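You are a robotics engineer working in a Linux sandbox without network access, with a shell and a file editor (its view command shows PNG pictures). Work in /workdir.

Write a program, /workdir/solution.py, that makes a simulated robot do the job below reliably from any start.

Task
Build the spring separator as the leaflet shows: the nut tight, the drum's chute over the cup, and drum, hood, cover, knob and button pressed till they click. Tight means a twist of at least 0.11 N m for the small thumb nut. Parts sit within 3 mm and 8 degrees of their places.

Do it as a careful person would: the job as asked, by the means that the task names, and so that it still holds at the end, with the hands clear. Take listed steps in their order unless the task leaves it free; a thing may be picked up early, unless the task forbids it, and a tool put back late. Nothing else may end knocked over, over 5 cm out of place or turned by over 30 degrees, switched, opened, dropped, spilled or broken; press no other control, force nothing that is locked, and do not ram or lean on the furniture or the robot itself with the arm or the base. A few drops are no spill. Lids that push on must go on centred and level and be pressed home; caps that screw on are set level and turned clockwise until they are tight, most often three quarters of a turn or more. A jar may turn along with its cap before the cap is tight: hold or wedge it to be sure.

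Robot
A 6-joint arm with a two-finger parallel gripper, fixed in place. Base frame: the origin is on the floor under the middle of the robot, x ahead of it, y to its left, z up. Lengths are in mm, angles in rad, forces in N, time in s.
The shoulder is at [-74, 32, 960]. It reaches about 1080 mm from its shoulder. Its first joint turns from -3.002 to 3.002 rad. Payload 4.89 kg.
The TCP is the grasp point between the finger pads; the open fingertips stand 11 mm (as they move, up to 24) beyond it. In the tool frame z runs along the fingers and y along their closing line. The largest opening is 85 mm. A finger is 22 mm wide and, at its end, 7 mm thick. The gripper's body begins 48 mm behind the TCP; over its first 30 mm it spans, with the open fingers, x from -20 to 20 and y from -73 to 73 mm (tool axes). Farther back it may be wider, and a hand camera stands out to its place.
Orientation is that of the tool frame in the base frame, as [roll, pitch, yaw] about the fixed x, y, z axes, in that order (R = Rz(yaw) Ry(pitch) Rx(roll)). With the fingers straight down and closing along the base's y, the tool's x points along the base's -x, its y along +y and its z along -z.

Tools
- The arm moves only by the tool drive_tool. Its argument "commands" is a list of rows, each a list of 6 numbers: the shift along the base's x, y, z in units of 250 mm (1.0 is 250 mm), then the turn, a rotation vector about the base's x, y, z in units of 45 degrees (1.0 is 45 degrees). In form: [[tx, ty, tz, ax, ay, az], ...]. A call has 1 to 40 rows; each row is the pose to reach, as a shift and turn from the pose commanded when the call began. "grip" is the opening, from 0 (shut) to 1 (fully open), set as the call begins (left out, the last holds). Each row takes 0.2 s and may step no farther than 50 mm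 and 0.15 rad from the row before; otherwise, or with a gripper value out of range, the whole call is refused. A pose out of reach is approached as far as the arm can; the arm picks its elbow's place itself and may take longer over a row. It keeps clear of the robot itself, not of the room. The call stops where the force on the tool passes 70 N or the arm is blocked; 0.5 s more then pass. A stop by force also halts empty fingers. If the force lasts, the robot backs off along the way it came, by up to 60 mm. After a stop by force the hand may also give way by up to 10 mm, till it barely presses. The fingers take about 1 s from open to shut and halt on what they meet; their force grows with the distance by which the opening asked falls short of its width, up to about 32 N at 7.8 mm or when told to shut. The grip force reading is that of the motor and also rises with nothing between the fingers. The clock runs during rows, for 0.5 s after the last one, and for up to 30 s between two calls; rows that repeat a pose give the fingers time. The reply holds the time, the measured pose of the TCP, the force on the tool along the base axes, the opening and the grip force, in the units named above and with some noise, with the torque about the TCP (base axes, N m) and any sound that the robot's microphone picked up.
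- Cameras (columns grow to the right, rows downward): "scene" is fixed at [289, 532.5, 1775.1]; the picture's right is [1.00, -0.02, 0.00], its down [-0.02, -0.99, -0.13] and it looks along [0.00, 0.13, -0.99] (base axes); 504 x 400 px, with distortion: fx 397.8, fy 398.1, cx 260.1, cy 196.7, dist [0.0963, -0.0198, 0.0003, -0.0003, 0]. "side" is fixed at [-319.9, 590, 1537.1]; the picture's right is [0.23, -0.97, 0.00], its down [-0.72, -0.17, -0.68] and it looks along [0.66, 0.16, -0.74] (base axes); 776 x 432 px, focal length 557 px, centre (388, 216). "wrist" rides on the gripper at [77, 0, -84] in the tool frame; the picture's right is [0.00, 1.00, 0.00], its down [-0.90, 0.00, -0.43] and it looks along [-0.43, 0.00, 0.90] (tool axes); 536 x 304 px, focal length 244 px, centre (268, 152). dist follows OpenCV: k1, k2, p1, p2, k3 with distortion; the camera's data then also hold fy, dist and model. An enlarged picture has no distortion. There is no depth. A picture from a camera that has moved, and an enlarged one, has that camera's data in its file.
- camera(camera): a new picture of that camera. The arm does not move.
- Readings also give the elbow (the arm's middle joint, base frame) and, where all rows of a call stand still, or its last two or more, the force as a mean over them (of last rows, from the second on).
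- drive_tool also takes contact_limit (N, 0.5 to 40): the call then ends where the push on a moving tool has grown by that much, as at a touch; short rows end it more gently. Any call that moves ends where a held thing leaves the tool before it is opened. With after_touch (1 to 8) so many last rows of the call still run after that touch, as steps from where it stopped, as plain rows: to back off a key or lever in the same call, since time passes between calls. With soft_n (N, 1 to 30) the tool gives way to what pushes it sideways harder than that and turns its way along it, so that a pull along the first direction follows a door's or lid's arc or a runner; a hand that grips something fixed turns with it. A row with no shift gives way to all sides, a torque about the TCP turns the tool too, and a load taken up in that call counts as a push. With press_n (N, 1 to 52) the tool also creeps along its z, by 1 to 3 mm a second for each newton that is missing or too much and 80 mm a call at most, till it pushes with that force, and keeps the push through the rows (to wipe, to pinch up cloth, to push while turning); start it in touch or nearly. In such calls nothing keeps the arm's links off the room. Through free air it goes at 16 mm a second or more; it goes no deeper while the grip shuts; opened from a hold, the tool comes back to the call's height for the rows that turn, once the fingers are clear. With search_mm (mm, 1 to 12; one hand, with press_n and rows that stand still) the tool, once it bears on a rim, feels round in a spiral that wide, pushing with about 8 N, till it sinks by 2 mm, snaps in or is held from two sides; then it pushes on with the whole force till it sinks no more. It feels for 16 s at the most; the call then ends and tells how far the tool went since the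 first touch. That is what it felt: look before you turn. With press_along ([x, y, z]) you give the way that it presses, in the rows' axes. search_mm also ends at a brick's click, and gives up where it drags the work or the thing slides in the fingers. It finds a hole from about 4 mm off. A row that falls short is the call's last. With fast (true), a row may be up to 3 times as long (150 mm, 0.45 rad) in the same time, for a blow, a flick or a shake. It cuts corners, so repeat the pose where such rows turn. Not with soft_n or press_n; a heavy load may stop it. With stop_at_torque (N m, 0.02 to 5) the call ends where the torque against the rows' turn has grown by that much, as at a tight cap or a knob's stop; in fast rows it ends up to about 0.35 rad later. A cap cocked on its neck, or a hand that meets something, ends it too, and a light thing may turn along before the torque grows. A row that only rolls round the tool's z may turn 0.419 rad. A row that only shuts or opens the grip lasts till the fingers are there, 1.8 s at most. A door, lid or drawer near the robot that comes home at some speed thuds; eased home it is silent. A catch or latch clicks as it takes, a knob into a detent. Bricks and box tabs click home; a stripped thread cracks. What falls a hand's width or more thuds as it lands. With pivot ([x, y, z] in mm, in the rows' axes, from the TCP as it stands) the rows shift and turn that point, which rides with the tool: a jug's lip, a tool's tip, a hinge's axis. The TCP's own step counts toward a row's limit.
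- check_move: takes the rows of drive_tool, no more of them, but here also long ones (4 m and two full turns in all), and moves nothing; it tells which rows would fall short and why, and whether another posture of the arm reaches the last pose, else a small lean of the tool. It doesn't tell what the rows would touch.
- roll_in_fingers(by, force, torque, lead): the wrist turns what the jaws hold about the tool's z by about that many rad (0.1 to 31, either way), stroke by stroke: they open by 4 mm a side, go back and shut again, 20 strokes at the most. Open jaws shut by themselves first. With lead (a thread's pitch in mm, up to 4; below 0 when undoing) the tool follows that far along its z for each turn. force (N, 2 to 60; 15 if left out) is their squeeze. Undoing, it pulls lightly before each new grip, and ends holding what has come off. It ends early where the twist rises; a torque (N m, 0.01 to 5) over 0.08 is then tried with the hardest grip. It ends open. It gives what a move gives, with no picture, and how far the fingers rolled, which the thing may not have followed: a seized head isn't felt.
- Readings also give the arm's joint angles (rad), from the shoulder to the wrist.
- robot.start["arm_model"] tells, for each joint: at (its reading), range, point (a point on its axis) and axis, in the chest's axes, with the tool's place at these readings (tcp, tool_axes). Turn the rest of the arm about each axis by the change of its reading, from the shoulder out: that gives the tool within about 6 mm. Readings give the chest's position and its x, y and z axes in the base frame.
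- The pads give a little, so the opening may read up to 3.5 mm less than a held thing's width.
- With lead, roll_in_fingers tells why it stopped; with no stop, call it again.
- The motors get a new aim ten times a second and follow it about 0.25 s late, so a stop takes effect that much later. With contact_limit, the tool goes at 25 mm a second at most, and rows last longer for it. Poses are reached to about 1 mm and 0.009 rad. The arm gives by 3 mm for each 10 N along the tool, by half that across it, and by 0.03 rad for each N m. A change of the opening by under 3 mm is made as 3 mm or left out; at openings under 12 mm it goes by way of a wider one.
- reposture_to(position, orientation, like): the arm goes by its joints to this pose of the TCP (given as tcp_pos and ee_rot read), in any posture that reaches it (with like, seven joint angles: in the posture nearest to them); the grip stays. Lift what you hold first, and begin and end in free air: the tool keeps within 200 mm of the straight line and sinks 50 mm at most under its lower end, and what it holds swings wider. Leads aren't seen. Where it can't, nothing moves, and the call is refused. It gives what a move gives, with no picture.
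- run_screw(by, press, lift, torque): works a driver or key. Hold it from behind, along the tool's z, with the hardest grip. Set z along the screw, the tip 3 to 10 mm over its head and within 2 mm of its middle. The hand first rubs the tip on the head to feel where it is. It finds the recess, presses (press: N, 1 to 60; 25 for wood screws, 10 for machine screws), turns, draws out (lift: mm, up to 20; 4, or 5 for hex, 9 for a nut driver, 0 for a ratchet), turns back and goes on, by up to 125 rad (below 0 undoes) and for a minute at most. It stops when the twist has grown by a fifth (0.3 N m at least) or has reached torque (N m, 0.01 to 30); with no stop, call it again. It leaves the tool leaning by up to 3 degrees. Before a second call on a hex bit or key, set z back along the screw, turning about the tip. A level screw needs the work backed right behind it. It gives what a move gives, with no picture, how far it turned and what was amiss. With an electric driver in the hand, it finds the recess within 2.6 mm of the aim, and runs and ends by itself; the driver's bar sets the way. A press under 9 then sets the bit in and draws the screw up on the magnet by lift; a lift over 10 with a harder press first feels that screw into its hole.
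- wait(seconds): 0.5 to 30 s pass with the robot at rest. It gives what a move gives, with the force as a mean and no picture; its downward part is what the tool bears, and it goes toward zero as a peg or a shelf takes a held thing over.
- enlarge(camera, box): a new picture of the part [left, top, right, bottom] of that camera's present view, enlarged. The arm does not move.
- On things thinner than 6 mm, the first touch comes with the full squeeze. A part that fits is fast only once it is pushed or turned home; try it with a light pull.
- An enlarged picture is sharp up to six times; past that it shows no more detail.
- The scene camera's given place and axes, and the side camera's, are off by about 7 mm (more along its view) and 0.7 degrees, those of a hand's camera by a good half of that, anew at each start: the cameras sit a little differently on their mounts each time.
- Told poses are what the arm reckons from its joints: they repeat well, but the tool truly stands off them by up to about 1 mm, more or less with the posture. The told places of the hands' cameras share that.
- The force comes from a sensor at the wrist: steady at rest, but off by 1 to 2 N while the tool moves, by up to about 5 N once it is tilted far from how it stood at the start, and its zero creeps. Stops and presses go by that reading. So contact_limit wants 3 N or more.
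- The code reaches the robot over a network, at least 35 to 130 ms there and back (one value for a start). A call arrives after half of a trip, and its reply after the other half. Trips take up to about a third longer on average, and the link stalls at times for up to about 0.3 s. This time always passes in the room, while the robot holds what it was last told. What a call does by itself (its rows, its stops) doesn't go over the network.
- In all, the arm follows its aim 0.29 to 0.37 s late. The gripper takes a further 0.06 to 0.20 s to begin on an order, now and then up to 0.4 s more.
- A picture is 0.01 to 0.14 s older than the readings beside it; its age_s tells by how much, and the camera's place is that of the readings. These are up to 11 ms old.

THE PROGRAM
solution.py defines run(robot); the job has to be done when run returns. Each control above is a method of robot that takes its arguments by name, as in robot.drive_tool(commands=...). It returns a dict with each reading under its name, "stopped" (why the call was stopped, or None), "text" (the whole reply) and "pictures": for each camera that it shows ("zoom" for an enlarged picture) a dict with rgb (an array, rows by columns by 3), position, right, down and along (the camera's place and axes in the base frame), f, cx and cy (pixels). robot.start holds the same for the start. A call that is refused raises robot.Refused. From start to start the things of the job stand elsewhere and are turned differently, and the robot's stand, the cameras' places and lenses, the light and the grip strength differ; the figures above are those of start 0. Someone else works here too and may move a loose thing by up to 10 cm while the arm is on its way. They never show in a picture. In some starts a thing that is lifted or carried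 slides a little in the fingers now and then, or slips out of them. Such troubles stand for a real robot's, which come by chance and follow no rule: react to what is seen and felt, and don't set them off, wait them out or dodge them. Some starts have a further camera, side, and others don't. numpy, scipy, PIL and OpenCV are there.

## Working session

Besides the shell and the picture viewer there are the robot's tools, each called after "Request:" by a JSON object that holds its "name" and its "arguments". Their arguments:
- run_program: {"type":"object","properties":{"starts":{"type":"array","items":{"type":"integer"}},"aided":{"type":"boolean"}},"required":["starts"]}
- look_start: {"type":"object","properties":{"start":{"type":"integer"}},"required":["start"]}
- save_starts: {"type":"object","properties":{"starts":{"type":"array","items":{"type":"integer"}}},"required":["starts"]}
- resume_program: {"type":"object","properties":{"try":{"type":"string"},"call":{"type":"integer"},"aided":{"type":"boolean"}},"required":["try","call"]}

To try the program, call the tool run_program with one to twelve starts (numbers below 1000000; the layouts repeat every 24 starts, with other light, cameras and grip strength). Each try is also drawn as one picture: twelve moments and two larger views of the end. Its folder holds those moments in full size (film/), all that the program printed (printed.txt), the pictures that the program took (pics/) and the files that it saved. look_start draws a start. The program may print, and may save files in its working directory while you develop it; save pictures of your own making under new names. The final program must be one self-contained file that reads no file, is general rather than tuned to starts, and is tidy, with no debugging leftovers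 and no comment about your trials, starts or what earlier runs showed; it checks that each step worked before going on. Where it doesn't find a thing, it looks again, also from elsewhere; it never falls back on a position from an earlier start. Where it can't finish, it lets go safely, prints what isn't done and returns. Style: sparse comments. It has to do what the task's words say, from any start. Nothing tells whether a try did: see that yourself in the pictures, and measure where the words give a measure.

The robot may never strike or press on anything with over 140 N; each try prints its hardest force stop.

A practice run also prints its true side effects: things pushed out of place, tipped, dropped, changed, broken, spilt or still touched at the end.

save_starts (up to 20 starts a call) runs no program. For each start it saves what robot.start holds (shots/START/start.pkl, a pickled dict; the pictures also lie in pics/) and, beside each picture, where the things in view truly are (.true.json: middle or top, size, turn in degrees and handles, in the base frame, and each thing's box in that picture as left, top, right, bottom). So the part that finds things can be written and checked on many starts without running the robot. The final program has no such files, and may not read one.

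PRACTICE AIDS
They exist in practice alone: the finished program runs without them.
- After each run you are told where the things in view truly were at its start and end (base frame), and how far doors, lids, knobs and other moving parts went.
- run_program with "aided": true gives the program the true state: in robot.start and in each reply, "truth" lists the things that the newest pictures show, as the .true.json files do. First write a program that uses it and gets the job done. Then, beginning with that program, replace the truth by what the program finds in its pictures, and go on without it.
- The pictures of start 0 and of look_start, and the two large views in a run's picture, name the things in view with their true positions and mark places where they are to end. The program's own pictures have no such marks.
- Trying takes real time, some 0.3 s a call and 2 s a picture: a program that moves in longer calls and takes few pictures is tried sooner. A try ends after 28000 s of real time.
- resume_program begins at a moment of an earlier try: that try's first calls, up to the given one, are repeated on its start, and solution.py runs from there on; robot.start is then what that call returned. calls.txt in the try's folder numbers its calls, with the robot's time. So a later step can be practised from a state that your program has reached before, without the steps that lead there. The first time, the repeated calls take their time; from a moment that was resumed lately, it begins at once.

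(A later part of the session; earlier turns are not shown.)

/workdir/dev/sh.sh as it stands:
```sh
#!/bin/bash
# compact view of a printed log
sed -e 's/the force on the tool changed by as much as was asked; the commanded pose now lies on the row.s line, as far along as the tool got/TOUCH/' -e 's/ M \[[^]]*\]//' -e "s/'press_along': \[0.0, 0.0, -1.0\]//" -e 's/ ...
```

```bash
        """Makes the placed part fast if it is not yet, and looks at it; whether all is well."""
        room = self.room
        if step.kind == 'nut' and not self.tight:
            self.tighten_in_place(step)
        if step.pusher is not None and not self.clicked():
            self.press_home(step)
        view = self.check_base(apply(room.built[step.name], step.shape.points))
        if view is None:
            self.find_base()
            self.lose(step, (room.base @ step.home)[:3, 3])
        T = room.base @ room.built[step.name]
        hidden = room.hiding(view, step.name, T)
        T = refine([view], step.shape, T, [1, 1, 1, .01, .01, .03 * bool(step.turns)], blockers=hidden)
        room.built[step.name] = local = inverse(room.base) @ T
        if support(view, step.shape, T, hidden) < .5 or not step.is_home(local, step.rest + 2.8):
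            self.lose(step, T[:3, 3])
        if step.kind == 'nut':
            return self.tight and step.is_home(local, 2.8)
        return step.pusher is None or self.clicked() or (self.presses > 1 and step.is_home(local, 1.5))

    def slide_base(self, shift):
        """Slides the base over the table by its empty battery holder."""
        arm, room, width = self.arm, self.room, 33.7
        ways = [pose((*HOLDER, DECK + 2.5 + reach_out(width)), tool_axes(yaw, tilt))
                for tilt in (0, .2, -.2) for yaw in (PI / 2, -PI / 2)]
        local = ways[np.argmin(self.plan.costs([room.base @ T for T in ways], 50) + [0, 0, 2, 2, 2, 2])]
        self.travel(self.plan.within_reach(shifted(room.base @ local, Z * 60)), grip=50 / 85)
        base = room.base
        if not self.check_base():
            self.find_base()
        if strayed(base, room.base) > 6:
            raise Trouble('the base has been moved')
        self.expect(arm.go(shifted(room.base @ local, Z * 20), settle=2))
        self.close_on(room.base @ local, width)
        start = arm.tool[:3, 3]
        arm.go(shifted(arm.aim, shift), step=4, settle=2, contact_limit=25)
        moved = (arm.tool[:3, 3] - start) * [1, 1, 0]
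        room.base, self.slid = shifted(room.base, moved), self.slid + moved
        arm.grip(50)
        self.rise(60)
        if not self.check_base():
            self.find_base()

    def advance(self, step):
        """Does the next thing that the step needs; whether the step is done."""
        room, slid = self.room, np.linalg.norm(self.slid)
        if self.held:
            self.put_back()
        elif step.kind == 'nut' and not self.tight and (shift := self.plan.base_shift(step)) is not None:
            self.slide_base(shift)
        elif step.name == 'rear battery' and slid > 36:
            self.slide_base(self.slid * (30 / slid - 1))
        elif step.name in room.built:
            return self.finish(step)
        elif step.name not in room.loose:
            self.search(step)
        else:
            to_home, grasp, start, goal = self.approach(step)
            self.pick(step, grasp, start)
            if to_home:
                self.fit(step, goal)
            else:
                self.set_down(goal)
        return False

    def complete(self, step):
        self.troubles, self.presses, self.arm.sounds, self.plan.failed = 0, 0, '', []
        for _ in range(24):
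            try:
                if self.advance(step):
                    return
            except Trouble:
                self.troubles += 1
                self.plan.failed += self.trying
                self.trying = []
                self.back_off()
                if self.troubles > 7:
                    raise
        raise Trouble('the %s could not be made fast' % step.name)

    def back_off(self):
        room_above = self.room.table + 240 - self.arm.aim[2, 3]
        if room_above > 5:
            self.rise(min(room_above, 70))

    def retire(self):
        """Leaves the hand empty and clear of the work."""
        for _ in range(3):
            try:
                if self.held:
                    self.put_back()
            except Trouble:
                self.back_off()
        if self.held:
            self.arm.go(shifted(self.arm.aim, -Z * 250), step=8, contact_limit=4)
            self.let_go()
        if self.room.table:
            self.rise(50)


def run(robot):
    builder, left = Builder(robot), list(STEPS)
    try:
        builder.calibrate()
        builder.survey()
        while left:
            builder.complete(left[0])
            left.pop(0)
    except Trouble as trouble:
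        print('Stopped: %s. Not done: %s.' % (trouble, ', '.join(step.name for step in left)))
    builder.retire()
E
python - <<'E'
p='/workdir/src/f_steps.py';s=open(p).read()
s=s.replace('''        self.home = pose((*at, DECK + seat))
''','''        self.home = pose((*at, DECK + seat))

    def is_home(self, T, above):
        """Whether a pose in the base's frame is the part's home, or at most so far above it."""
        twist = wrap(heading(T[:3, 0]), 2 * PI / self.turns) if self.turns else 0
        return (apart(T[:3, 3], self.home[:3, 3]) < 2.8 and -3 < T[2, 3] - self.home[2, 3] < above
                and max(abs(twist), angle(T[:3, 2], Z)) < np.radians(7))
''');open(p,'w').write(s)
p='/workdir/src/a_geom.py';s=open(p).read()
s=s.replace('''def kind_of(name):''','''def strayed(A, B):
    """How far two poses of the base differ at its corners, as seen from above."""
    return max(apart(a, b) for a, b in zip(*(apply(T, square(110, 60, 0)) for T in (A, B))))


def kind_of(name):''');open(p,'w').write(s)
E
cat > dev/hook.py <<'E'


# ---- development hooks
import pickle, time, traceback
np.set_printoptions(precision=2, suppress=True, linewidth=200)
LOG=[]; NCALL=[0]
import builtins,sys
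_lf=[]
def note(*a,**k):
    if not _lf: _lf.append(open('log.txt','w'))
    builtins.print(*a,file=_lf[0],flush=True)
def tell(*a): note(*a);builtins.print(*a)
print=tell
STD=('time','tcp_pos','ee_rot','contact_force','moment','gripper_width','grip_force','joint angles','elbow','chest position','chest axes',"joints allow a turn about the tool's z of",'mean force')
class Spy:
    def __init__(s,robot): s._r=robot;s.start=robot.start;s.Refused=robot.Refused;s.truth=robot.start.get('truth')
    def __getattr__(s,k):
        f=getattr(s._r,k)
        def g(**kw):
            NCALL[0]+=1
            r=f(**kw)
            if r.get('truth'): s.truth=r['truth']
            if 'tcp_pos' in r:
                ex=[l[:230] for l in r['text'].split('\n') if l.split(':')[0] not in STD and not l.startswith('stops so far')]
                o={a:(round(b,2) if isinstance(b,float) else b) for a,b in kw.items() if a!='commands'}
                note('  #%d %s t=%.0f'%(NCALL[0],k[:5],r['time']),len(kw.get('commands',[])),o,r['tcp_pos'],'F',r['contact_force'],'M',r['moment'],'w',r['gripper_width'],r['grip_force'],*ex)
            return r
        return g
_look=Arm.look
def look(self,*a,**k):
    v=_look(self,*a,**k);v.n=NCALL[0]
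    v.rec=dict(n=v.n,rgb=v.rgb,f=v.f,c=v.centre,T=v.T.copy(),told=v.told,tool=getattr(v,'tool',None),w=getattr(v,'width',None),fits=[],truth=self.robot.truth,who=[f.name for f in traceback.extract_stack() if f.name not in ('look','g','tiles','<listcomp>')][-4:])
    LOG.append(v.rec);return v
Arm.look=look
def shname(sh): return next((k for k,s in SHAPES.items() if s is sh),'?')
def desc(T): return '%s yaw %.1f tilt %.1f'%(T[:3,3],np.degrees(heading(T[:3,0])),np.degrees(angle(T[:3,2],Z)))
_support=support
def support(view,shape,T,blockers=(),within=1.6):
    s=_support(view,shape,T,blockers,within)
    if hasattr(view,'rec'):
        view.rec['fits'].append((shname(shape),T,list(blockers),s));view.rec['T']=view.T.copy()
        note('  @%d %s %s support %.2f'%(view.n,view.rec['who'][-1],shname(shape),s),desc(T))
    return s
_best_fit=best_fit
def best_fit(view,kind,poses,hidden):
    r=_best_fit(view,kind,poses,hidden)
    if hasattr(view,'rec') and view.rec['who'][-1]!='survey':
        note('  @%d %s %s fit %.2f'%(view.n,view.rec['who'][-1],kind,r[0]),desc(r[1]))
        view.rec['fits'].append((kind,r[1],list(hidden),r[0]))
    return r
def traced(cls,name,fmt):
    f=getattr(cls,name)
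    def g(self,*a,**k):
        t=time.process_time();r=f(self,*a,**k);note(name,fmt(self,a,r),'cpu %.1f'%(time.process_time()-t));return r
    setattr(cls,name,g)
def lean(T): return round(float(np.degrees(angle(T[:3,2],-Z))))
traced(Planner,'next_move',lambda s,a,r:(a[0].name,r[0],round(float(r[1][0]),1))+(() if r[1][1] is None else (r[1][1].width,'lean',lean(r[1][2]@r[1][1].T),lean(r[1][3]@r[1][1].T),'q6',s.kin.joints(np.array([r[1][2]@r[1][1].T,r[1][3]@r[1][1].T]))[0][:,5],r[1][3][:2,3])))
_ch=Builder.check_hold
def check_hold(self,*a,**k):
    h=self.held.T;r=_ch(self,*a,**k);g=self.held.T
    note('hold',self.held.step.name,r,'shift',g[:3,3]-h[:3,3],'turn',np.degrees(Rotation.from_matrix(g[:3,:3]@h[:3,:3].T).as_rotvec()));return r
Builder.check_hold=check_hold
traced(Builder,'lower',lambda s,a,r:(a[0].name,bool(r),np.round(s.offset(a[1]),2)))
traced(Builder,'finish',lambda s,a,r:(a[0].name,bool(r),s.room.built[a[0].name][:3,3]-a[0].home[:3,3],s.arm.sounds))
traced(Worker,'survey',lambda s,a,r:''.join('\n   %s %s'%(k,desc(T)) for k,T in s.room.loose.items()))
traced(Worker,'calibrate',lambda s,a,r:(s.arm.mount[:3,3],desc(s.room.base)))
for _n in ('look_around','look_at_home','find_base'): traced(Worker,_n,lambda s,a,r:r)
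for _n in ('slide_base','put_back'): traced(Builder,_n,lambda s,a,r:a)
_adv=Builder.advance
def advance(self,step):
    try: return _adv(self,step)
    except Trouble as e: tell('TROUBLE',NCALL[0],step.name,str(e)[:100]);raise
Builder.advance=advance
_run=run
def run(robot):
    t0=time.time()
    try: _run(Spy(robot))
    except Exception: tell(traceback.format_exc()[-700:])
    tell('real %.0f s, %d calls'%(time.time()-t0,NCALL[0]))
    pickle.dump(LOG,open('LOG.pkl','wb'))
E
./mk.sh dev/hook.py && python -m pyflakes solution.py 2>/dev/null | head; wc -l solution.py
```

```text
1954 solution.py
```

Request:
{"name": "run_program", "arguments": {"starts": [7,18,19,20,21,22,23,16]}}

```text
start 7: the program ran to its end; ended at 721 s after 415 calls; force stops 0; side effects: none; picture: runs/016_start7/film.png
truly, at the start (base frame, mm): separator base middle [324.0, 860.0, 779.0], turned -91.0 degrees; floor disc middle [152.0, 622.0, 745.0], turned -63.0 degrees; rotor middle [259.0, 671.0, 747.0], turned -3.0 degrees; catch cup middle [509.0, 645.0, 758.0], turned 177.0 degrees; baffle ring middle [100.0, 738.0, 749.0], turned 30.0 degrees; hopper middle [201.0, 789.0, 758.0], turned 148.0 degrees; battery middle [213.0, 909.0, 765.0], turned -95.0 degrees; battery middle [432.0, 821.0, 765.0], turned 37.0 degrees; small thumb nut middle [417.0, 703.0, 747.0], turned -112.0 degrees; separator drum middle [73.0, 900.0, 765.0], turned 139.0 degrees; drum hood middle [63.0, 640.0, 750.0], turned 23.0 degrees; battery cover middle [514.0, 878.0, 761.0], turned 114.0 degrees; speed knob middle [441.0, 627.0, 749.0], turned 153.0 degrees; run button middle [346.0, 650.0, 747.0], turned -131.0 degrees; triangle ring middle [-13.0, 662.0, 745.0],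 turned 20.0 degrees; round ring middle [-68.0, 730.0, 745.0], turned 0.0 degrees
truly, at the end (base frame, mm): separator base middle [315.0, 827.0, 779.0], turned -90.0 degrees; floor disc middle [321.0, 889.0, 787.0], turned -83.0 degrees; rotor middle [321.0, 888.0, 799.0], turned 0.0 degrees; catch cup middle [320.0, 821.0, 800.0], turned -173.0 degrees; baffle ring middle [320.0, 889.0, 855.0], turned 49.0 degrees; hopper middle [320.0, 889.0, 883.0], turned -132.0 degrees; battery middle [316.0, 749.0, 807.0], turned -136.0 degrees; battery middle [349.0, 749.0, 807.0], turned 107.0 degrees; small thumb nut middle [321.0, 889.0, 813.0], turned -60.0 degrees; separator drum middle [320.0, 877.0, 818.0], turned -90.0 degrees; drum hood middle [321.0, 889.0, 866.0], turned -8.0 degrees; battery cover middle [333.0, 749.0, 809.0], turned 90.0 degrees; speed knob middle [273.0, 749.0, 791.0], turned 103.0 degrees; run button middle [272.0, 799.0, 790.0], turned 168.0 degrees; separator leaflet middle [240.0, 1108.0, 873.0], turned -3.0 degrees; stop collar middle [615.0, 860.0, 754.0], turned 0.0 degrees
real 895 s, 415 calls

start 18: the program ran to its end; ended at 645 s after 384 calls; force stops 0; side effects: none; picture: runs/016_start18/film.png
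truly, at the start (base frame, mm): separator base middle [389.0, 594.0, 779.0], turned -45.0 degrees; floor disc middle [219.0, 590.0, 745.0], turned -47.0 degrees; rotor middle [449.0, 429.0, 747.0], turned -151.0 degrees; catch cup middle [593.0, 499.0, 758.0], turned 57.0 degrees; baffle ring middle [288.0, 495.0, 749.0], turned -138.0 degrees; hopper middle [486.0, 724.0, 758.0], turned -102.0 degrees; battery middle [546.0, 424.0, 765.0], turned 145.0 degrees; battery middle [351.0, 463.0, 765.0], turned -66.0 degrees; small thumb nut middle [598.0, 582.0, 747.0], turned -110.0 degrees; separator drum middle [268.0, 795.0, 765.0], turned 45.0 degrees; drum hood middle [385.0, 385.0, 750.0], turned 138.0 degrees; battery cover middle [477.0, 344.0, 761.0], turned -58.0 degrees; speed knob middle [700.0, 581.0, 749.0], turned -82.0 degrees; run button middle [495.0, 482.0, 747.0], turned 0.0 degrees; triangle ring middle [70.0, 724.0, 745.0], turned -25.0 degrees; round ring middle [79.0, 812.0, 745.0], turned -45.0 degrees
truly, at the end (base frame, mm): separator base middle [389.0, 594.0, 779.0], turned -45.0 degrees; floor disc middle [348.0, 641.0, 787.0], turned 18.0 degrees; rotor middle [349.0, 641.0, 799.0], turned 135.0 degrees; catch cup middle [396.0, 593.0, 800.0], turned 143.0 degrees; baffle ring middle [348.0, 642.0, 855.0], turned -93.0 degrees; hopper middle [348.0, 641.0, 883.0], turned -116.0 degrees; battery middle [468.0, 563.0, 807.0], turned -180.0 degrees; battery middle [445.0, 539.0, 807.0], turned -10.0 degrees; small thumb nut middle [348.0, 641.0, 813.0], turned -104.0 degrees; separator drum middle [357.0, 633.0, 818.0], turned -45.0 degrees; drum hood middle [348.0, 641.0, 866.0], turned -177.0 degrees; battery cover middle [457.0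, 551.0, 809.0], turned -45.0 degrees; speed knob middle [414.0, 509.0, 791.0], turned -111.0 degrees; run button middle [378.0, 544.0, 790.0], turned -74.0 degrees; wedge cord lock middle [168.0, 822.0, 746.0], turned -70.0 degrees; separator leaflet middle [606.0, 840.0, 873.0], turned -44.0 degrees
TROUBLE 162 knob the knob is not where it should be
real 858 s, 384 calls

start 19: the program ran to its end; ended at 627 s after 366 calls; force stops 0; side effects: none; picture: runs/016_start19/film.png
truly, at the start (base frame, mm): separator base middle [305.0, 695.0, 779.0], turned 0.0 degrees; floor disc middle [213.0, 580.0, 745.0], turned -2.0 degrees; rotor middle [300.0, 551.0, 747.0], turned -100.0 degrees; catch cup middle [481.0, 640.0, 758.0], turned 96.0 degrees; baffle ring middle [104.0, 681.0, 749.0], turned 2.0 degrees; hopper middle [240.0, 807.0, 758.0], turned 109.0 degrees; battery middle [450.0, 538.0, 765.0], turned -79.0 degrees; battery middle [513.0, 558.0, 765.0], turned -121.0 degrees; small thumb nut middle [569.0, 526.0, 747.0], turned -147.0 degrees; separator drum middle [80.0, 771.0, 765.0], turned -4.0 degrees; drum hood middle [70.0, 592.0, 750.0], turned -80.0 degrees; battery cover middle [482.0, 776.0, 761.0], turned 19.0 degrees; speed knob middle [399.0, 808.0, 749.0], turned 116.0 degrees; run button middle [184.0, 525.0, 747.0], turned -43.0 degrees; locating pin middle [624.0, 574.0, 764.0], turned 0.0 degrees; punch middle [624.0, 616.0, 767.0], turned 0.0 degrees
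truly, at the end (base frame, mm): separator base middle [305.0, 695.0, 779.0], turned 0.0 degrees; floor disc middle [243.0, 699.0, 787.0], turned -82.0 degrees; rotor middle [243.0, 700.0, 799.0], turned -90.0 degrees; catch cup middle [311.0, 700.0, 800.0], turned 76.0 degrees; baffle ring middle [243.0, 699.0, 855.0], turned 52.0 degrees; hopper middle [243.0, 699.0, 883.0], turned 128.0 degrees; battery middle [382.0, 729.0, 807.0], turned -9.0 degrees; battery middle [383.0, 696.0, 807.0], turned -119.0 degrees; small thumb nut middle [243.0, 700.0, 813.0], turned 168.0 degrees; separator drum middle [255.0, 700.0, 818.0], turned 0.0 degrees; drum hood middle [243.0, 700.0, 866.0], turned -144.0 degrees; battery cover middle [383.0, 713.0, 809.0], turned -180.0 degrees; speed knob middle [383.0, 653.0, 791.0], turned 76.0 degrees; run button middle [333.0, 652.0, 790.0], turned -53.0 degrees; separator leaflet middle [260.0, 1003.0, 873.0], turned 9.0 degrees; wedge cord lock middle [-12.0, 700.0, 746.0], turned -25.0 degrees
real 830 s, 366 calls

start 20: the program ran to its end; ended at 741 s after 429 calls; force stops 0; side effects: none; picture: runs/016_start20/film.png
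truly, at the start (base frame, mm): separator base middle [305.0, 745.0, 779.0], turned 0.0 degrees; floor disc middle [201.0, 863.0, 745.0], turned 112.0 degrees; rotor middle [69.0, 650.0, 747.0], turned -17.0 degrees; catch cup middle [550.0, 603.0, 758.0], turned 17.0 degrees; baffle ring middle [342.0, 584.0, 749.0], turned 46.0 degrees; hopper middle [494.0, 897.0, 758.0], turned 147.0 degrees; battery middle [459.0, 692.0, 765.0], turned -25.0 degrees; battery middle [468.0, 570.0, 765.0], turned -135.0 degrees; small thumb nut middle [355.0, 838.0, 747.0], turned -3.0 degrees; separator drum middle [82.0, 812.0, 765.0], turned -172.0 degrees; drum hood middle [196.0, 609.0, 750.0], turned -8.0 degrees; battery cover middle [496.0, 798.0, 761.0], turned -13.0 degrees; speed knob middle [552.0, 691.0, 749.0], turned -74.0 degrees; run button middle [125.0, 656.0, 747.0], turned -155.0 degrees; locating pin middle [624.0, 624.0, 764.0], turned 0.0 degrees; locating pin middle [666.0, 624.0, 764.0], turned 0.0 degrees
truly, at the end (base frame, mm): separator base middle [305.0, 745.0, 779.0], turned 0.0 degrees; floor disc middle [243.0, 750.0, 787.0], turned 62.0 degrees; rotor middle [243.0, 751.0, 799.0], turned -90.0 degrees; catch cup middle [311.0, 750.0, 800.0], turned -36.0 degrees; baffle ring middle [242.0, 750.0, 855.0], turned 56.0 degrees; hopper middle [243.0, 749.0, 883.0], turned 137.0 degrees; battery middle [383.0, 746.0, 807.0], turned 64.0 degrees; battery middle [382.0, 779.0, 807.0], turned -105.0 degrees; small thumb nut middle [243.0, 750.0, 813.0], turned -16.0 degrees; separator drum middle [255.0, 750.0, 818.0], turned 0.0 degrees; drum hood middle [243.0, 750.0, 866.0], turned -78.0 degrees; battery cover middle [383.0, 763.0, 809.0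], turned 0.0 degrees; speed knob middle [383.0, 703.0, 791.0], turned -94.0 degrees; run button middle [333.0, 702.0, 790.0], turned -165.0 degrees; separator leaflet middle [221.0, 1053.0, 873.0], turned 1.0 degrees; wedge cord lock middle [-12.0, 750.0, 746.0], turned -25.0 degrees
TROUBLE 70 nut the nut is not where it should be
TROUBLE 255 cup the cup slipped in the fingers
real 915 s, 429 calls

start 21: the program ran to its end; ended at 433 s after 211 calls; force stops 0; side effects: none; picture: runs/016_start21/film.png
truly, at the start (base frame, mm): separator base middle [205.0, 795.0, 779.0], turned 0.0 degrees; floor disc middle [173.0, 910.0, 745.0], turned 40.0 degrees; rotor middle [383.0, 635.0, 747.0], turned -16.0 degrees; catch cup middle [405.0, 739.0, 758.0], turned -147.0 degrees; baffle ring middle [11.0, 745.0, 749.0], turned 8.0 degrees; hopper middle [274.0, 952.0, 758.0], turned 94.0 degrees; battery middle [444.0, 627.0, 765.0], turned -55.0 degrees; battery middle [101.0, 904.0, 765.0], turned 111.0 degrees; small thumb nut middle [230.0, 697.0, 747.0], turned 96.0 degrees; separator drum middle [-28.0, 862.0, 765.0], turned -178.0 degrees; drum hood middle [52.0, 655.0, 750.0], turned 80.0 degrees; battery cover middle [404.0, 912.0, 761.0], turned 177.0 degrees; speed knob middle [285.0, 644.0, 749.0], turned -174.0 degrees; run button middle [159.0, 654.0, 747.0], turned 38.0 degrees; triangle ring middle [-113.0, 662.0, 745.0], turned 20.0 degrees
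truly, at the end (base frame, mm): separator base middle [205.0, 794.0, 779.0], turned 0.0 degrees; floor disc middle [142.0, 800.0, 787.0], turned -57.0 degrees; rotor middle [143.0, 799.0, 799.0], turned 90.0 degrees; catch cup middle [405.0, 739.0, 758.0], turned -147.0 degrees; baffle ring middle [11.0, 745.0, 749.0], turned 8.0 degrees; hopper middle [274.0, 952.0, 758.0], turned 94.0 degrees; battery middle [282.0, 796.0, 807.0], turned -45.0 degrees; battery middle [282.0, 829.0, 807.0], turned 111.0 degrees; small thumb nut middle [143.0, 799.0, 813.0], turned 59.0 degrees; separator drum middle [-28.0, 862.0, 765.0], turned -178.0 degrees; drum hood middle [52.0, 655.0, 750.0], turned 80.0 degrees; battery cover middle [404.0, 912.0, 761.0], turned 177.0 degrees; speed knob middle [283.0, 753.0, 791.0], turned -173.0 degrees; run button middle [233.0, 752.0, 790.0], turned 58.0 degrees; lock nest middle [515.0, 790.0, 753.0], turned -7.0 degrees; punch middle [524.0, 716.0, 767.0], turned 0.0 degrees
TROUBLE 188 cover there is no way to take the cover
TROUBLE 191 cover there is no way to take the cover
TROUBLE 194 cover there is no way to take the cover
TROUBLE 197 cover there is no way to take the cover
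TROUBLE 200 cover there is no way to take the cover
TROUBLE 203 cover there is no way to take the cover
TROUBLE 206 cover there is no way to take the cover
TROUBLE 209 cover there is no way to take the cover
Stopped: there is no way to take the cover. Not done: cover, cup, drum, ring, hood, hopper.
real 634 s, 211 calls

start 22: the program ran to its end; ended at 680 s after 382 calls; force stops 0; side effects: none; picture: runs/016_start22/film.png
truly, at the start (base frame, mm): separator base middle [648.0, 395.0, 779.0], turned -57.0 degrees; floor disc middle [428.0, 398.0, 745.0], turned -46.0 degrees; rotor middle [545.0, 307.0, 747.0], turned 56.0 degrees; catch cup middle [686.0, 129.0, 758.0], turned -112.0 degrees; baffle ring middle [512.0, 544.0, 749.0], turned -59.0 degrees; hopper middle [619.0, 600.0, 758.0], turned -134.0 degrees; battery middle [475.0, 465.0, 765.0], turned -98.0 degrees; battery middle [790.0, 315.0, 765.0], turned -140.0 degrees; small thumb nut middle [665.0, 200.0, 747.0], turned 115.0 degrees; separator drum middle [583.0, 680.0, 765.0], turned -137.0 degrees; drum hood middle [365.0, 466.0, 750.0], turned -118.0 degrees; battery cover middle [767.0, 475.0, 761.0], turned -174.0 degrees; speed knob middle [873.0, 334.0, 749.0], turned 110.0 degrees; run button middle [728.0, 243.0, 747.0], turned -154.0 degrees; locating pin middle [776.0, 106.0, 764.0], turned -45.0 degrees; punch middle [806.0, 136.0, 767.0], turned -45.0 degrees
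truly, at the end (base frame, mm): separator base middle [648.0, 395.0, 779.0], turned -57.0 degrees; floor disc middle [617.0, 449.0, 787.0], turned -142.0 degrees; rotor middle [618.0, 449.0, 799.0], turned 33.0 degrees; catch cup middle [655.0, 393.0, 800.0], turned -58.0 degrees; baffle ring middle [617.0, 450.0, 855.0], turned -106.0 degrees; hopper middle [617.0, 449.0, 883.0], turned -150.0 degrees; battery middle [691.0, 331.0, 807.0], turned -104.0 degrees; battery middle [718.0, 349.0, 807.0], turned -77.0 degrees; small thumb nut middle [618.0, 449.0, 813.0], turned 169.0 degrees; separator drum middle [624.0, 439.0, 818.0], turned -57.0 degrees; drum hood middle [618.0, 449.0, 866.0], turned 125.0 degrees; battery cover middle [706.0, 340.0, 809.0], turned 123.0 degrees; speed knob middle [656.0, 307.0, 791.0], turned 104.0 degrees; run button middle [627.0, 348.0, 790.0], turned -80.0 degrees; separator leaflet middle [909.0, 604.0, 873.0], turned -53.0 degrees; wedge cord lock middle [416.0, 645.0, 746.0], turned -70.0 degrees
real 830 s, 382 calls

start 23: the program ran to its end; ended at 793 s after 473 calls; force stops 0; side effects: none; picture: runs/016_start23/film.png
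truly, at the start (base frame, mm): separator base middle [255.0, 745.0, 779.0], turned 0.0 degrees; floor disc middle [189.0, 634.0, 745.0], turned -132.0 degrees; rotor middle [333.0, 872.0, 747.0], turned 120.0 degrees; catch cup middle [382.0, 627.0, 758.0], turned -72.0 degrees; baffle ring middle [75.0, 742.0, 749.0], turned -36.0 degrees; hopper middle [186.0, 893.0, 758.0], turned 147.0 degrees; battery middle [422.0, 774.0, 765.0], turned 74.0 degrees; battery middle [161.0, 560.0, 765.0], turned 43.0 degrees; small thumb nut middle [491.0, 676.0, 747.0], turned -166.0 degrees; separator drum middle [44.0, 880.0, 765.0], turned 140.0 degrees; drum hood middle [35.0, 638.0, 750.0], turned -22.0 degrees; battery cover middle [424.0, 868.0, 761.0], turned 89.0 degrees; speed knob middle [285.0, 634.0, 749.0], turned -29.0 degrees; run button middle [450.0, 608.0, 747.0], turned 113.0 degrees; locating pin middle [574.0, 624.0, 764.0], turned 0.0 degrees; punch middle [574.0, 666.0, 767.0], turned 0.0 degrees
truly, at the end (base frame, mm): separator base middle [256.0, 743.0, 779.0], turned 1.0 degrees; floor disc middle [193.0, 747.0, 787.0], turned 157.0 degrees; rotor middle [194.0, 747.0, 799.0], turned -179.0 degrees; catch cup middle [261.0, 749.0, 800.0], turned -171.0 degrees; baffle ring middle [194.0, 747.0, 855.0], turned 24.0 degrees; hopper middle [194.0, 747.0, 883.0], turned 178.0 degrees; battery middle [334.0, 746.0, 807.0], turned 135.0 degrees; battery middle [333.0, 779.0, 807.0], turned 44.0 degrees; small thumb nut middle [193.0, 747.0, 813.0], turned -140.0 degrees; separator drum middle [205.0, 747.0, 818.0], turned 1.0 degrees; drum hood middle [193.0, 747.0, 866.0], turned 9.0 degrees; battery cover middle [333.0, 762.0, 809.0], turned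 1.0 degrees; speed knob middle [334.0, 702.0, 791.0], turned -38.0 degrees; run button middle [284.0, 701.0, 790.0], turned -156.0 degrees; wedge cord lock middle [-62.0, 750.0, 746.0], turned -25.0 degrees; separator leaflet middle [286.0, 1059.0, 873.0], turned -6.0 degrees
TROUBLE 82 nut the nut slipped in the fingers
TROUBLE 265 cover the cover is not where it should be
real 961 s, 473 calls

start 16: the program ran to its end; ended at 707 s after 411 calls; force stops 0; side effects: none; picture: runs/016_start16/film.png
truly, at the start (base frame, mm): separator base middle [528.0, -470.0, 779.0], turned -134.0 degrees; floor disc middle [496.0, -272.0, 745.0], turned 94.0 degrees; rotor middle [437.0, -410.0, 747.0], turned 130.0 degrees; catch cup middle [361.0, -469.0, 758.0], turned 84.0 degrees; baffle ring middle [655.0, -257.0, 749.0], turned -137.0 degrees; hopper middle [791.0, -427.0, 758.0], turned 24.0 degrees; battery middle [494.0, -698.0, 765.0], turned 171.0 degrees; battery middle [402.0, -323.0, 765.0], turned -135.0 degrees; small thumb nut middle [214.0, -520.0, 747.0], turned 44.0 degrees; separator drum middle [719.0, -354.0, 765.0], turned 48.0 degrees; drum hood middle [591.0, -192.0, 750.0], turned -91.0 degrees; battery cover middle [579.0, -600.0, 761.0], turned 145.0 degrees; speed knob middle [674.0, -512.0, 749.0], turned 164.0 degrees; run button middle [370.0, -655.0, 747.0], turned 112.0 degrees; locating pin middle [183.0, -629.0, 764.0], turned -135.0 degrees; locating pin middle [212.0, -600.0, 764.0], turned -135.0 degrees
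truly, at the end (base frame, mm): separator base middle [528.0, -470.0, 779.0], turned -134.0 degrees; floor disc middle [574.0, -428.0, 787.0], turned 10.0 degrees; rotor middle [574.0, -429.0, 799.0], turned 136.0 degrees; catch cup middle [527.0, -477.0, 800.0], turned 159.0 degrees; baffle ring middle [574.0, -428.0, 855.0], turned -141.0 degrees; hopper middle [574.0, -428.0, 883.0], turned 0.0 degrees; battery middle [498.0, -549.0, 807.0], turned -143.0 degrees; battery middle [475.0, -527.0, 807.0], turned -128.0 degrees; small thumb nut middle [574.0, -428.0, 813.0], turned 16.0 degrees; separator drum middle [566.0, -437.0, 818.0], turned -134.0 degrees; drum hood middle [574.0, -428.0, 866.0], turned -155.0 degrees; battery cover middle [487.0, -539.0, 809.0], turned -134.0 degrees; speed knob middle [443.0, -497.0, 791.0], turned 170.0 degrees; run button middle [477.0, -460.0, 790.0], turned -161.0 degrees; wedge cord lock middle [751.0, -239.0, 746.0], turned -160.0 degrees; separator leaflet middle [682.0, -745.0, 873.0], turned -136.0 degrees
TROUBLE 248 cup the fingers missed
TROUBLE 251 cup the cup is not where it should be
real 919 s, 411 calls
```

View /workdir/runs/016_start21/film.png

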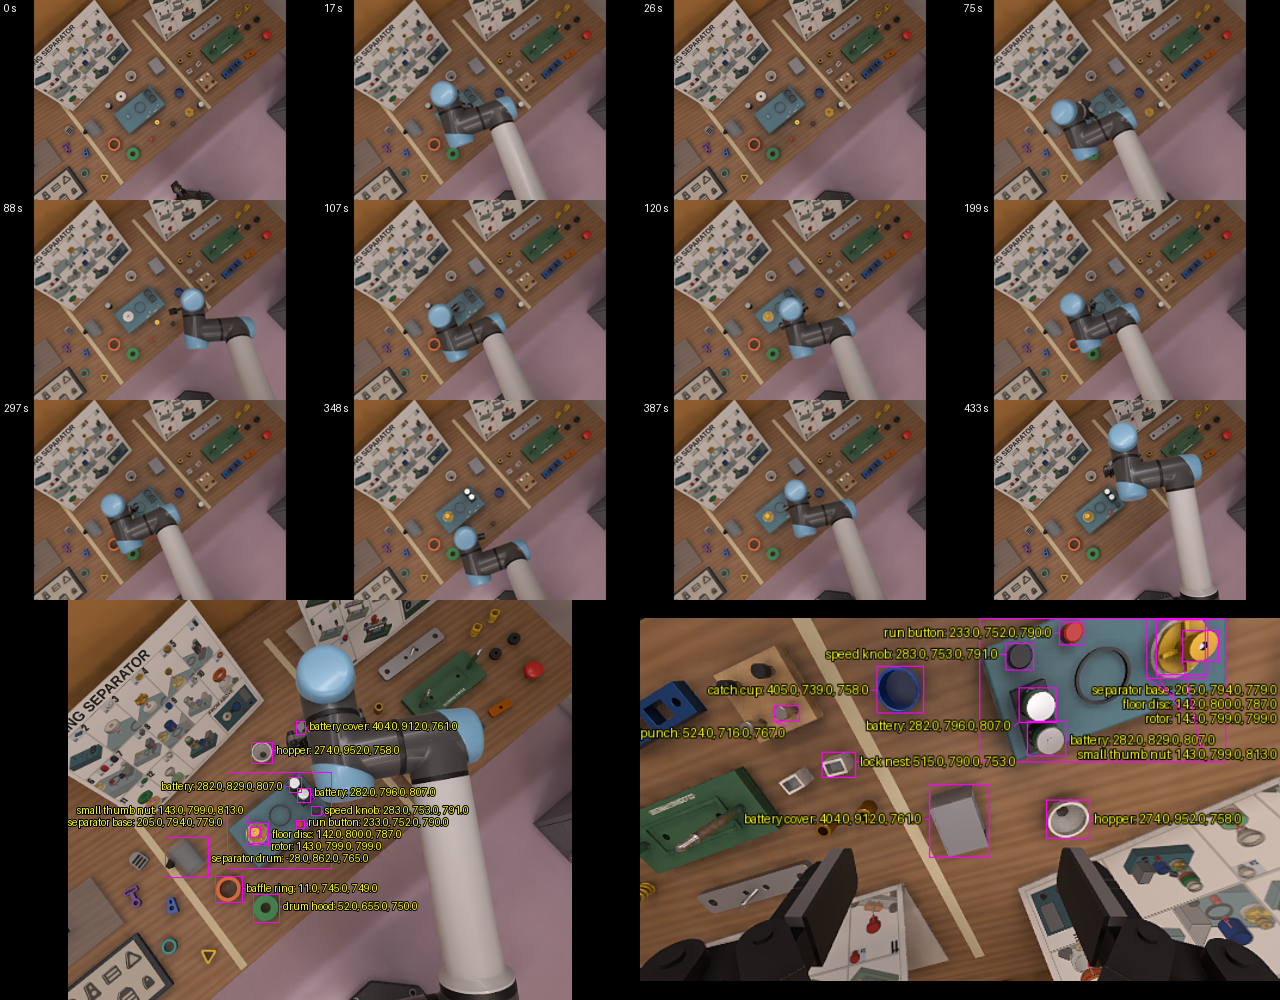

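```bash
cd /workdir && ls runs/016_start21 runs/016_start21/film; tail -5 runs/016_start21/calls.txt | cut -c1-200; cat runs/016_start21/printed.txt | tail -3; dev/sh.sh runs/016_start21/log.txt | head -40 | cut -c1-200;  grep -A12 "^finish ('knob" runs/016_start21/log.txt | dev/sh.sh /dev/stdin | cut -c1-200
```

```text
runs/016_start21:
LOG.pkl
calls.txt
film
film.png
log.txt
pics
printed.txt
solution.py

runs/016_start21/film:
00_0s.png
01_17s.png
02_26s.png
03_75s.png
04_88s.png
05_107s.png
06_120s.png
07_199s.png
08_297s.png
09_348s.png
10_387s.png
11_433s.png
207 426.9 s drive_tool
208 428.6 s drive_tool
209 428.6 s enlarge
210 431.9 s drive_tool
211 433.2 s drive_tool
TROUBLE 209 cover there is no way to take the cover
Stopped: there is no way to take the cover. Not done: cover, cup, drum, ring, hood, hopper.
real 634 s, 211 calls
  @2 scene_base base support 0.97 [194.47 785.62 736.07] yaw 1.1 tilt 0.0
  #3 t=9 12 {'grip': 1.0} [194.0, 786.1, 910.7] F [0.5, 0.4, 0.0] w 85.2 0.1
  #5 t=13 16 {'grip': 1.0} [194.8, 785.5, 911.8] F [0.7, 0.2, -0.2] w 85.2 0.1
  #7 t=17 19 {'grip': 1.0} [194.6, 785.5, 911.3] F [0.7, -0.4, 0.2] w 85.2 0.1
  #8 t=20 11 {'grip': 1.0} [194.5, 785.5, 911.3] F [0.2, 0.2, -0.2] w 85.2 0.1
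  @10 calibrate ? support 1.00 [193.84 785.8  909.25] yaw 151.5 tilt 179.9
  @4 calibrate base support 0.96 [204.41 794.98 739.72] yaw 0.1 tilt 0.0
  @6 calibrate base support 0.97 [204.41 794.98 739.72] yaw 0.1 tilt 0.0
  @9 calibrate base support 0.94 [204.41 794.98 739.72] yaw 0.1 tilt 0.0
calibrate (([ 77.06,   1.37, -87.05]), '[204.41 794.98 739.72] yaw 0.1 tilt 0.0') cpu 6.8
  #11 t=26 20 [-69.2, 452.1, 1039.6] F [0.6, -0.4, -0.1] w 85.2 0.0
  @13 scene_base base support 0.97 [194.42 785.57 736.01] yaw 1.1 tilt 0.0
survey 
   disc [172.71 910.44 739.72] yaw 0.0 tilt 0.0
   rotor [383.51 635.2  739.72] yaw 64.3 tilt 0.0
   nut [229.71 696.49 739.72] yaw 0.0 tilt 0.0
   rear battery [ 99.83 904.6  739.72] yaw 0.0 tilt 0.0
   front battery [444.04 627.13 739.72] yaw 0.0 tilt 0.0
   button [158.03 653.4  739.72] yaw 0.0 tilt 0.0
   knob [285.48 643.45 739.72] yaw 0.0 tilt 0.0
   cover [376.21 914.29 760.72] yaw -3.0 tilt 90.0
   cup [405.34 739.68 739.22] yaw 0.0 tilt 0.0
   drum [-17.47 826.82 769.24] yaw -177.9 tilt 90.0
   ring [  9.86 744.82 739.72] yaw 0.0 tilt 0.0
   hood [ 50.66 654.98 739.72] yaw 0.0 tilt 0.0
   hopper [273.23 953.13 739.72] yaw 0.0 tilt 0.0 cpu 74.9
next_move ('disc', True, 2.8, 51, 'lean', 8, 8, 'q6', ([-0.82,  0.98]), ([142.4 , 799.89])) cpu 0.1
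  #23 t=63 17 {'grip': 1.0} [171.3, 911.9, 841.3] F [1.3, -0.9, 0.1] w 85.2 0.0
  @24 inspect disc fit 1.00 [172.95 910.34 739.79] yaw 0.0 tilt 0.0
  @24 inspect disc fit 1.00 [172.95 910.34 739.79] yaw 0.0 tilt 0.0
  @24 inspect disc support 1.00 [172.95 910.34 739.79] yaw 0.0 tilt 0.0
next_move ('disc', True, 2.7, 51, 'lean', 8, 8, 'q6', ([-0.82,  0.98]), ([142.4 , 799.89])) cpu 0.1
  #25 t=65 3 {'grip': 0.78} [174.0, 908.7, 801.0] F [0.8, -0.3, 0.6] w 66.4 0.1
  #26 t=66 3 [173.8, 908.8, 785.6] F [-0.1, 0.1, 1.0] w 66.4 0.0
  @27 inspect disc fit 0.99 [172.66 910.55 740.11] yaw -60.0 tilt 0.0
  @27 inspect disc support 1.00 [172.66 910.55 740.11] yaw -60.0 tilt 0.0
  #28 t=68 4 {'cl': 7} [174.0, 909.0, 764.6] F [0.4, -0.6, 0.9] w 66.4 0.1
  #29 t=70 1 {'grip': 0.0} [174.1, 909.0, 764.7] F [0.4, -0.3, 0.7] w 50.0 37.0
  #30 t=71 1 [173.9, 908.7, 784.2] F [1.0, 0.5, -0.7] w 50.0 36.7
  #31 t=75 18 [151.7, 802.8, 873.8] F [0.3, -0.4, 0.4] w 49.6 35.6
finish ('knob', True, ([-0.  , -0.02,  0.27]), 'heard: snap') cpu 0.1
next_move ('cover', False, inf) cpu 0.3
  #187 t=395 6 {'grip': 1.0} [376.9, 842.5, 885.6] F [0.1, 0.0, 0.5] w 85.2 0.0
  @188 inspect cover fit 0.96 [375.76 913.79 761.15] yaw -3.0 tilt 90.0
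  @188 inspect cover fit 0.96 [375.76 913.79 761.15] yaw -3.0 tilt 90.0
  @188 inspect cover support 0.98 [375.76 913.79 761.15] yaw -3.0 tilt 90.0
next_move ('cover', False, inf) cpu 0.3
TROUBLE 188 cover there is no way to take the cover
  #189 t=398 4 [370.7, 826.3, 956.0] F [1.3, 0.4, -0.1] w 85.2 0.1
next_move ('cover', False, inf) cpu 0.3
  #190 t=399 3 {'grip': 1.0} [376.6, 842.1, 887.1] F [1.4, 0.1, 0.0] w 85.2 0.0
  @191 inspect cover fit 0.96 [375.91 913.66 761.06] yaw -2.9 tilt 90.0
  @191 inspect cover fit 0.96 [375.91 913.66 761.06] yaw -2.9 tilt 90.0
```

```bash
cd /workdir && ls && wc -l src/*.py && cat mk.sh && cat src/f_steps.py
```

```text
dev
mk.sh
pics
runs
shots
solution.py
src
start0
  231 src/a_geom.py
  280 src/b_vision.py
  210 src/c_arm.py
   92 src/d_room.py
  205 src/e_find.py
  104 src/f_steps.py
  155 src/g_plan.py
  597 src/h_job.py
 1874 total
#!/bin/bash
cd /workdir; cat src/*.py "$@" > solution.py && python -c "import solution"


# ---------------------------------------------------------------- the steps and how to hold their parts

class Step:
    """One part's step; lengths in mm, heights from the deck.

    seat: its height when home; entry: where it first meets its mate; rest: how far short of
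    home it stops before it is pressed or screwed; tips, width: where and how wide it is held;
    pusher: the opening with which the fingertips press on its top; turns: its equal headings.
    """

    def __init__(self, name, at, seat, entry, tips, width, mate=None, rest=0., pusher=None, turns=0, hover=(0, 0)):
        self.name, self.at, self.seat, self.entry, self.rest = name, at, seat, entry, rest
        self.tips, self.width, self.mate, self.pusher, self.turns = tips, width, mate, pusher, turns
        self.hover = np.r_[hover, entry - seat + 30]
        self.kind = kind_of(name)
        self.shape = SHAPES[self.kind]
        self.home = pose((*at, DECK + seat))

    def is_home(self, T, above):
        """Whether a pose in the base's frame is the part's home, or at most so far above it."""
        twist = wrap(heading(T[:3, 0]), 2 * PI / self.turns) if self.turns else 0
        return (apart(T[:3, 3], self.home[:3, 3]) < 2.8 and -3 < T[2, 3] - self.home[2, 3] < above
                and max(abs(twist), angle(T[:3, 2], Z)) < np.radians(7))


STEPS = [
    Step('disc', SPINDLE, 0, 36, 2, 51),
    Step('rotor', SPINDLE, 10.1, 36, 1.8, 43, turns=4),
    Step('nut', SPINDLE, 24.1, 36, 3.5, 22.6, rest=6),
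    Step('rear battery', WELLS[1], 0, 13.5, 24, 26, hover=(40, 0)),
    Step('front battery', WELLS[0], 0, 13.5, 24, 26, hover=(40, 0)),
    Step('button', RUN_PIN, 0, 9.5, 3, 17, rest=2, pusher=0),
    Step('knob', SPEED_PIN, 0, 9.5, 4, 22, rest=2, pusher=0, hover=(10, -25)),
    Step('cover', HOLDER, 0, 50, 26, 42, rest=2, pusher=14, turns=2),
    Step('cup', CUP_RING, 0, 5, 15, 44),
    Step('drum', SPINDLE, 0, 38, 46, 59.2, mate='disc', rest=2, pusher=49.5, turns=1),
    Step('ring', SPINDLE, 64.2, 72.5, 9.5, 59.1, mate='drum'),
    Step('hood', SPINDLE, 74.3, 82.5, 9.5, 59.1, mate='ring', rest=2, pusher=36),
    Step('hopper', SPINDLE, 82.4, 94.5, 23, 50, mate='hood'),
]


class Grasp:
    """The tool's pose in the part's frame, and the width that it grips."""

    def __init__(self, T, width, lean, cost=0., axial=False):
        self.T, self.width, self.lean, self.axial = T, width, lean, axial
        self.cost = cost

    @property
    def opening(self):
        return min(self.width + 15, 85)

    @property
    def release(self):
        return min(self.width + 7, 85)


def upright_grasps(step):
    grasps = []
    for tilt in np.radians([0, -8, 8, -16, 16, -24, 24, -32, 32]):
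        if step.kind == 'cover':
            ways = [(0, 74), (PI, 74), (PI / 2, 42), (-PI / 2, 42)]
        elif step.kind == 'drum':
            ways = [(k * PI + a, step.width) for k in (0, 1) for a in (0, -.25, .25, -.5, .5)]
        elif step.kind == 'rotor':
            ways = [(k * PI / 2, step.width) for k in range(4)]
        else:
            ways = [(0, step.width)]
        for yaw, width in ways:
            R = tool_axes(yaw, tilt)
            point = Z * (step.tips + 4.75 + 3 * abs(np.sin(tilt)))
            inner = np.array([-5 * np.sin(tilt), 0, reach_out(width) - 4.75])
            grasps.append(Grasp(pose(point - R @ inner, R), width, tilt, 14 * tilt ** 2 + 2 * abs(tilt)))
    return grasps


def side_grasps(step, T, leans, low=False):
    """Grasps on a lying part, the hand leaning towards the part's top by the given angles."""
    up = T[:3, :3].T @ Z
    up = unit(up - up[2] * Z)
    width = step.width if step.kind != 'cover' else 74. if abs(up[0]) > .7 else 42.
    height = step.shape.height
    if step.kind in ('drum', 'cover'):
        places = [({'drum': 25., 'cover': 30.}[step.kind], 10.)]
    else:
        places = [(height * .5, 5.), (height * (.35 if low else .65), 4.), (height * (.3 if low else .7), 1.)]
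    grasps = []
    for lean in leans:
        z = -(up * np.cos(lean) + Z * np.sin(lean))
        for y in (np.cross(up, Z), np.cross(Z, up)):
            R = np.stack([np.cross(y, z), y, z], 1)
            grasps += [Grasp(pose(Z * along - z * (reach_out(width) - deep), R), width, lean, 2 * rank, axial=True)
                       for rank, (along, deep) in enumerate(places)]
    return grasps


class Hold:
    """A part in the fingers: its pose in the tool's frame, and where it was taken from."""

    def __init__(self, step, grasp, T, origin):
        self.step, self.grasp, self.T, self.origin = step, grasp, T, origin
```

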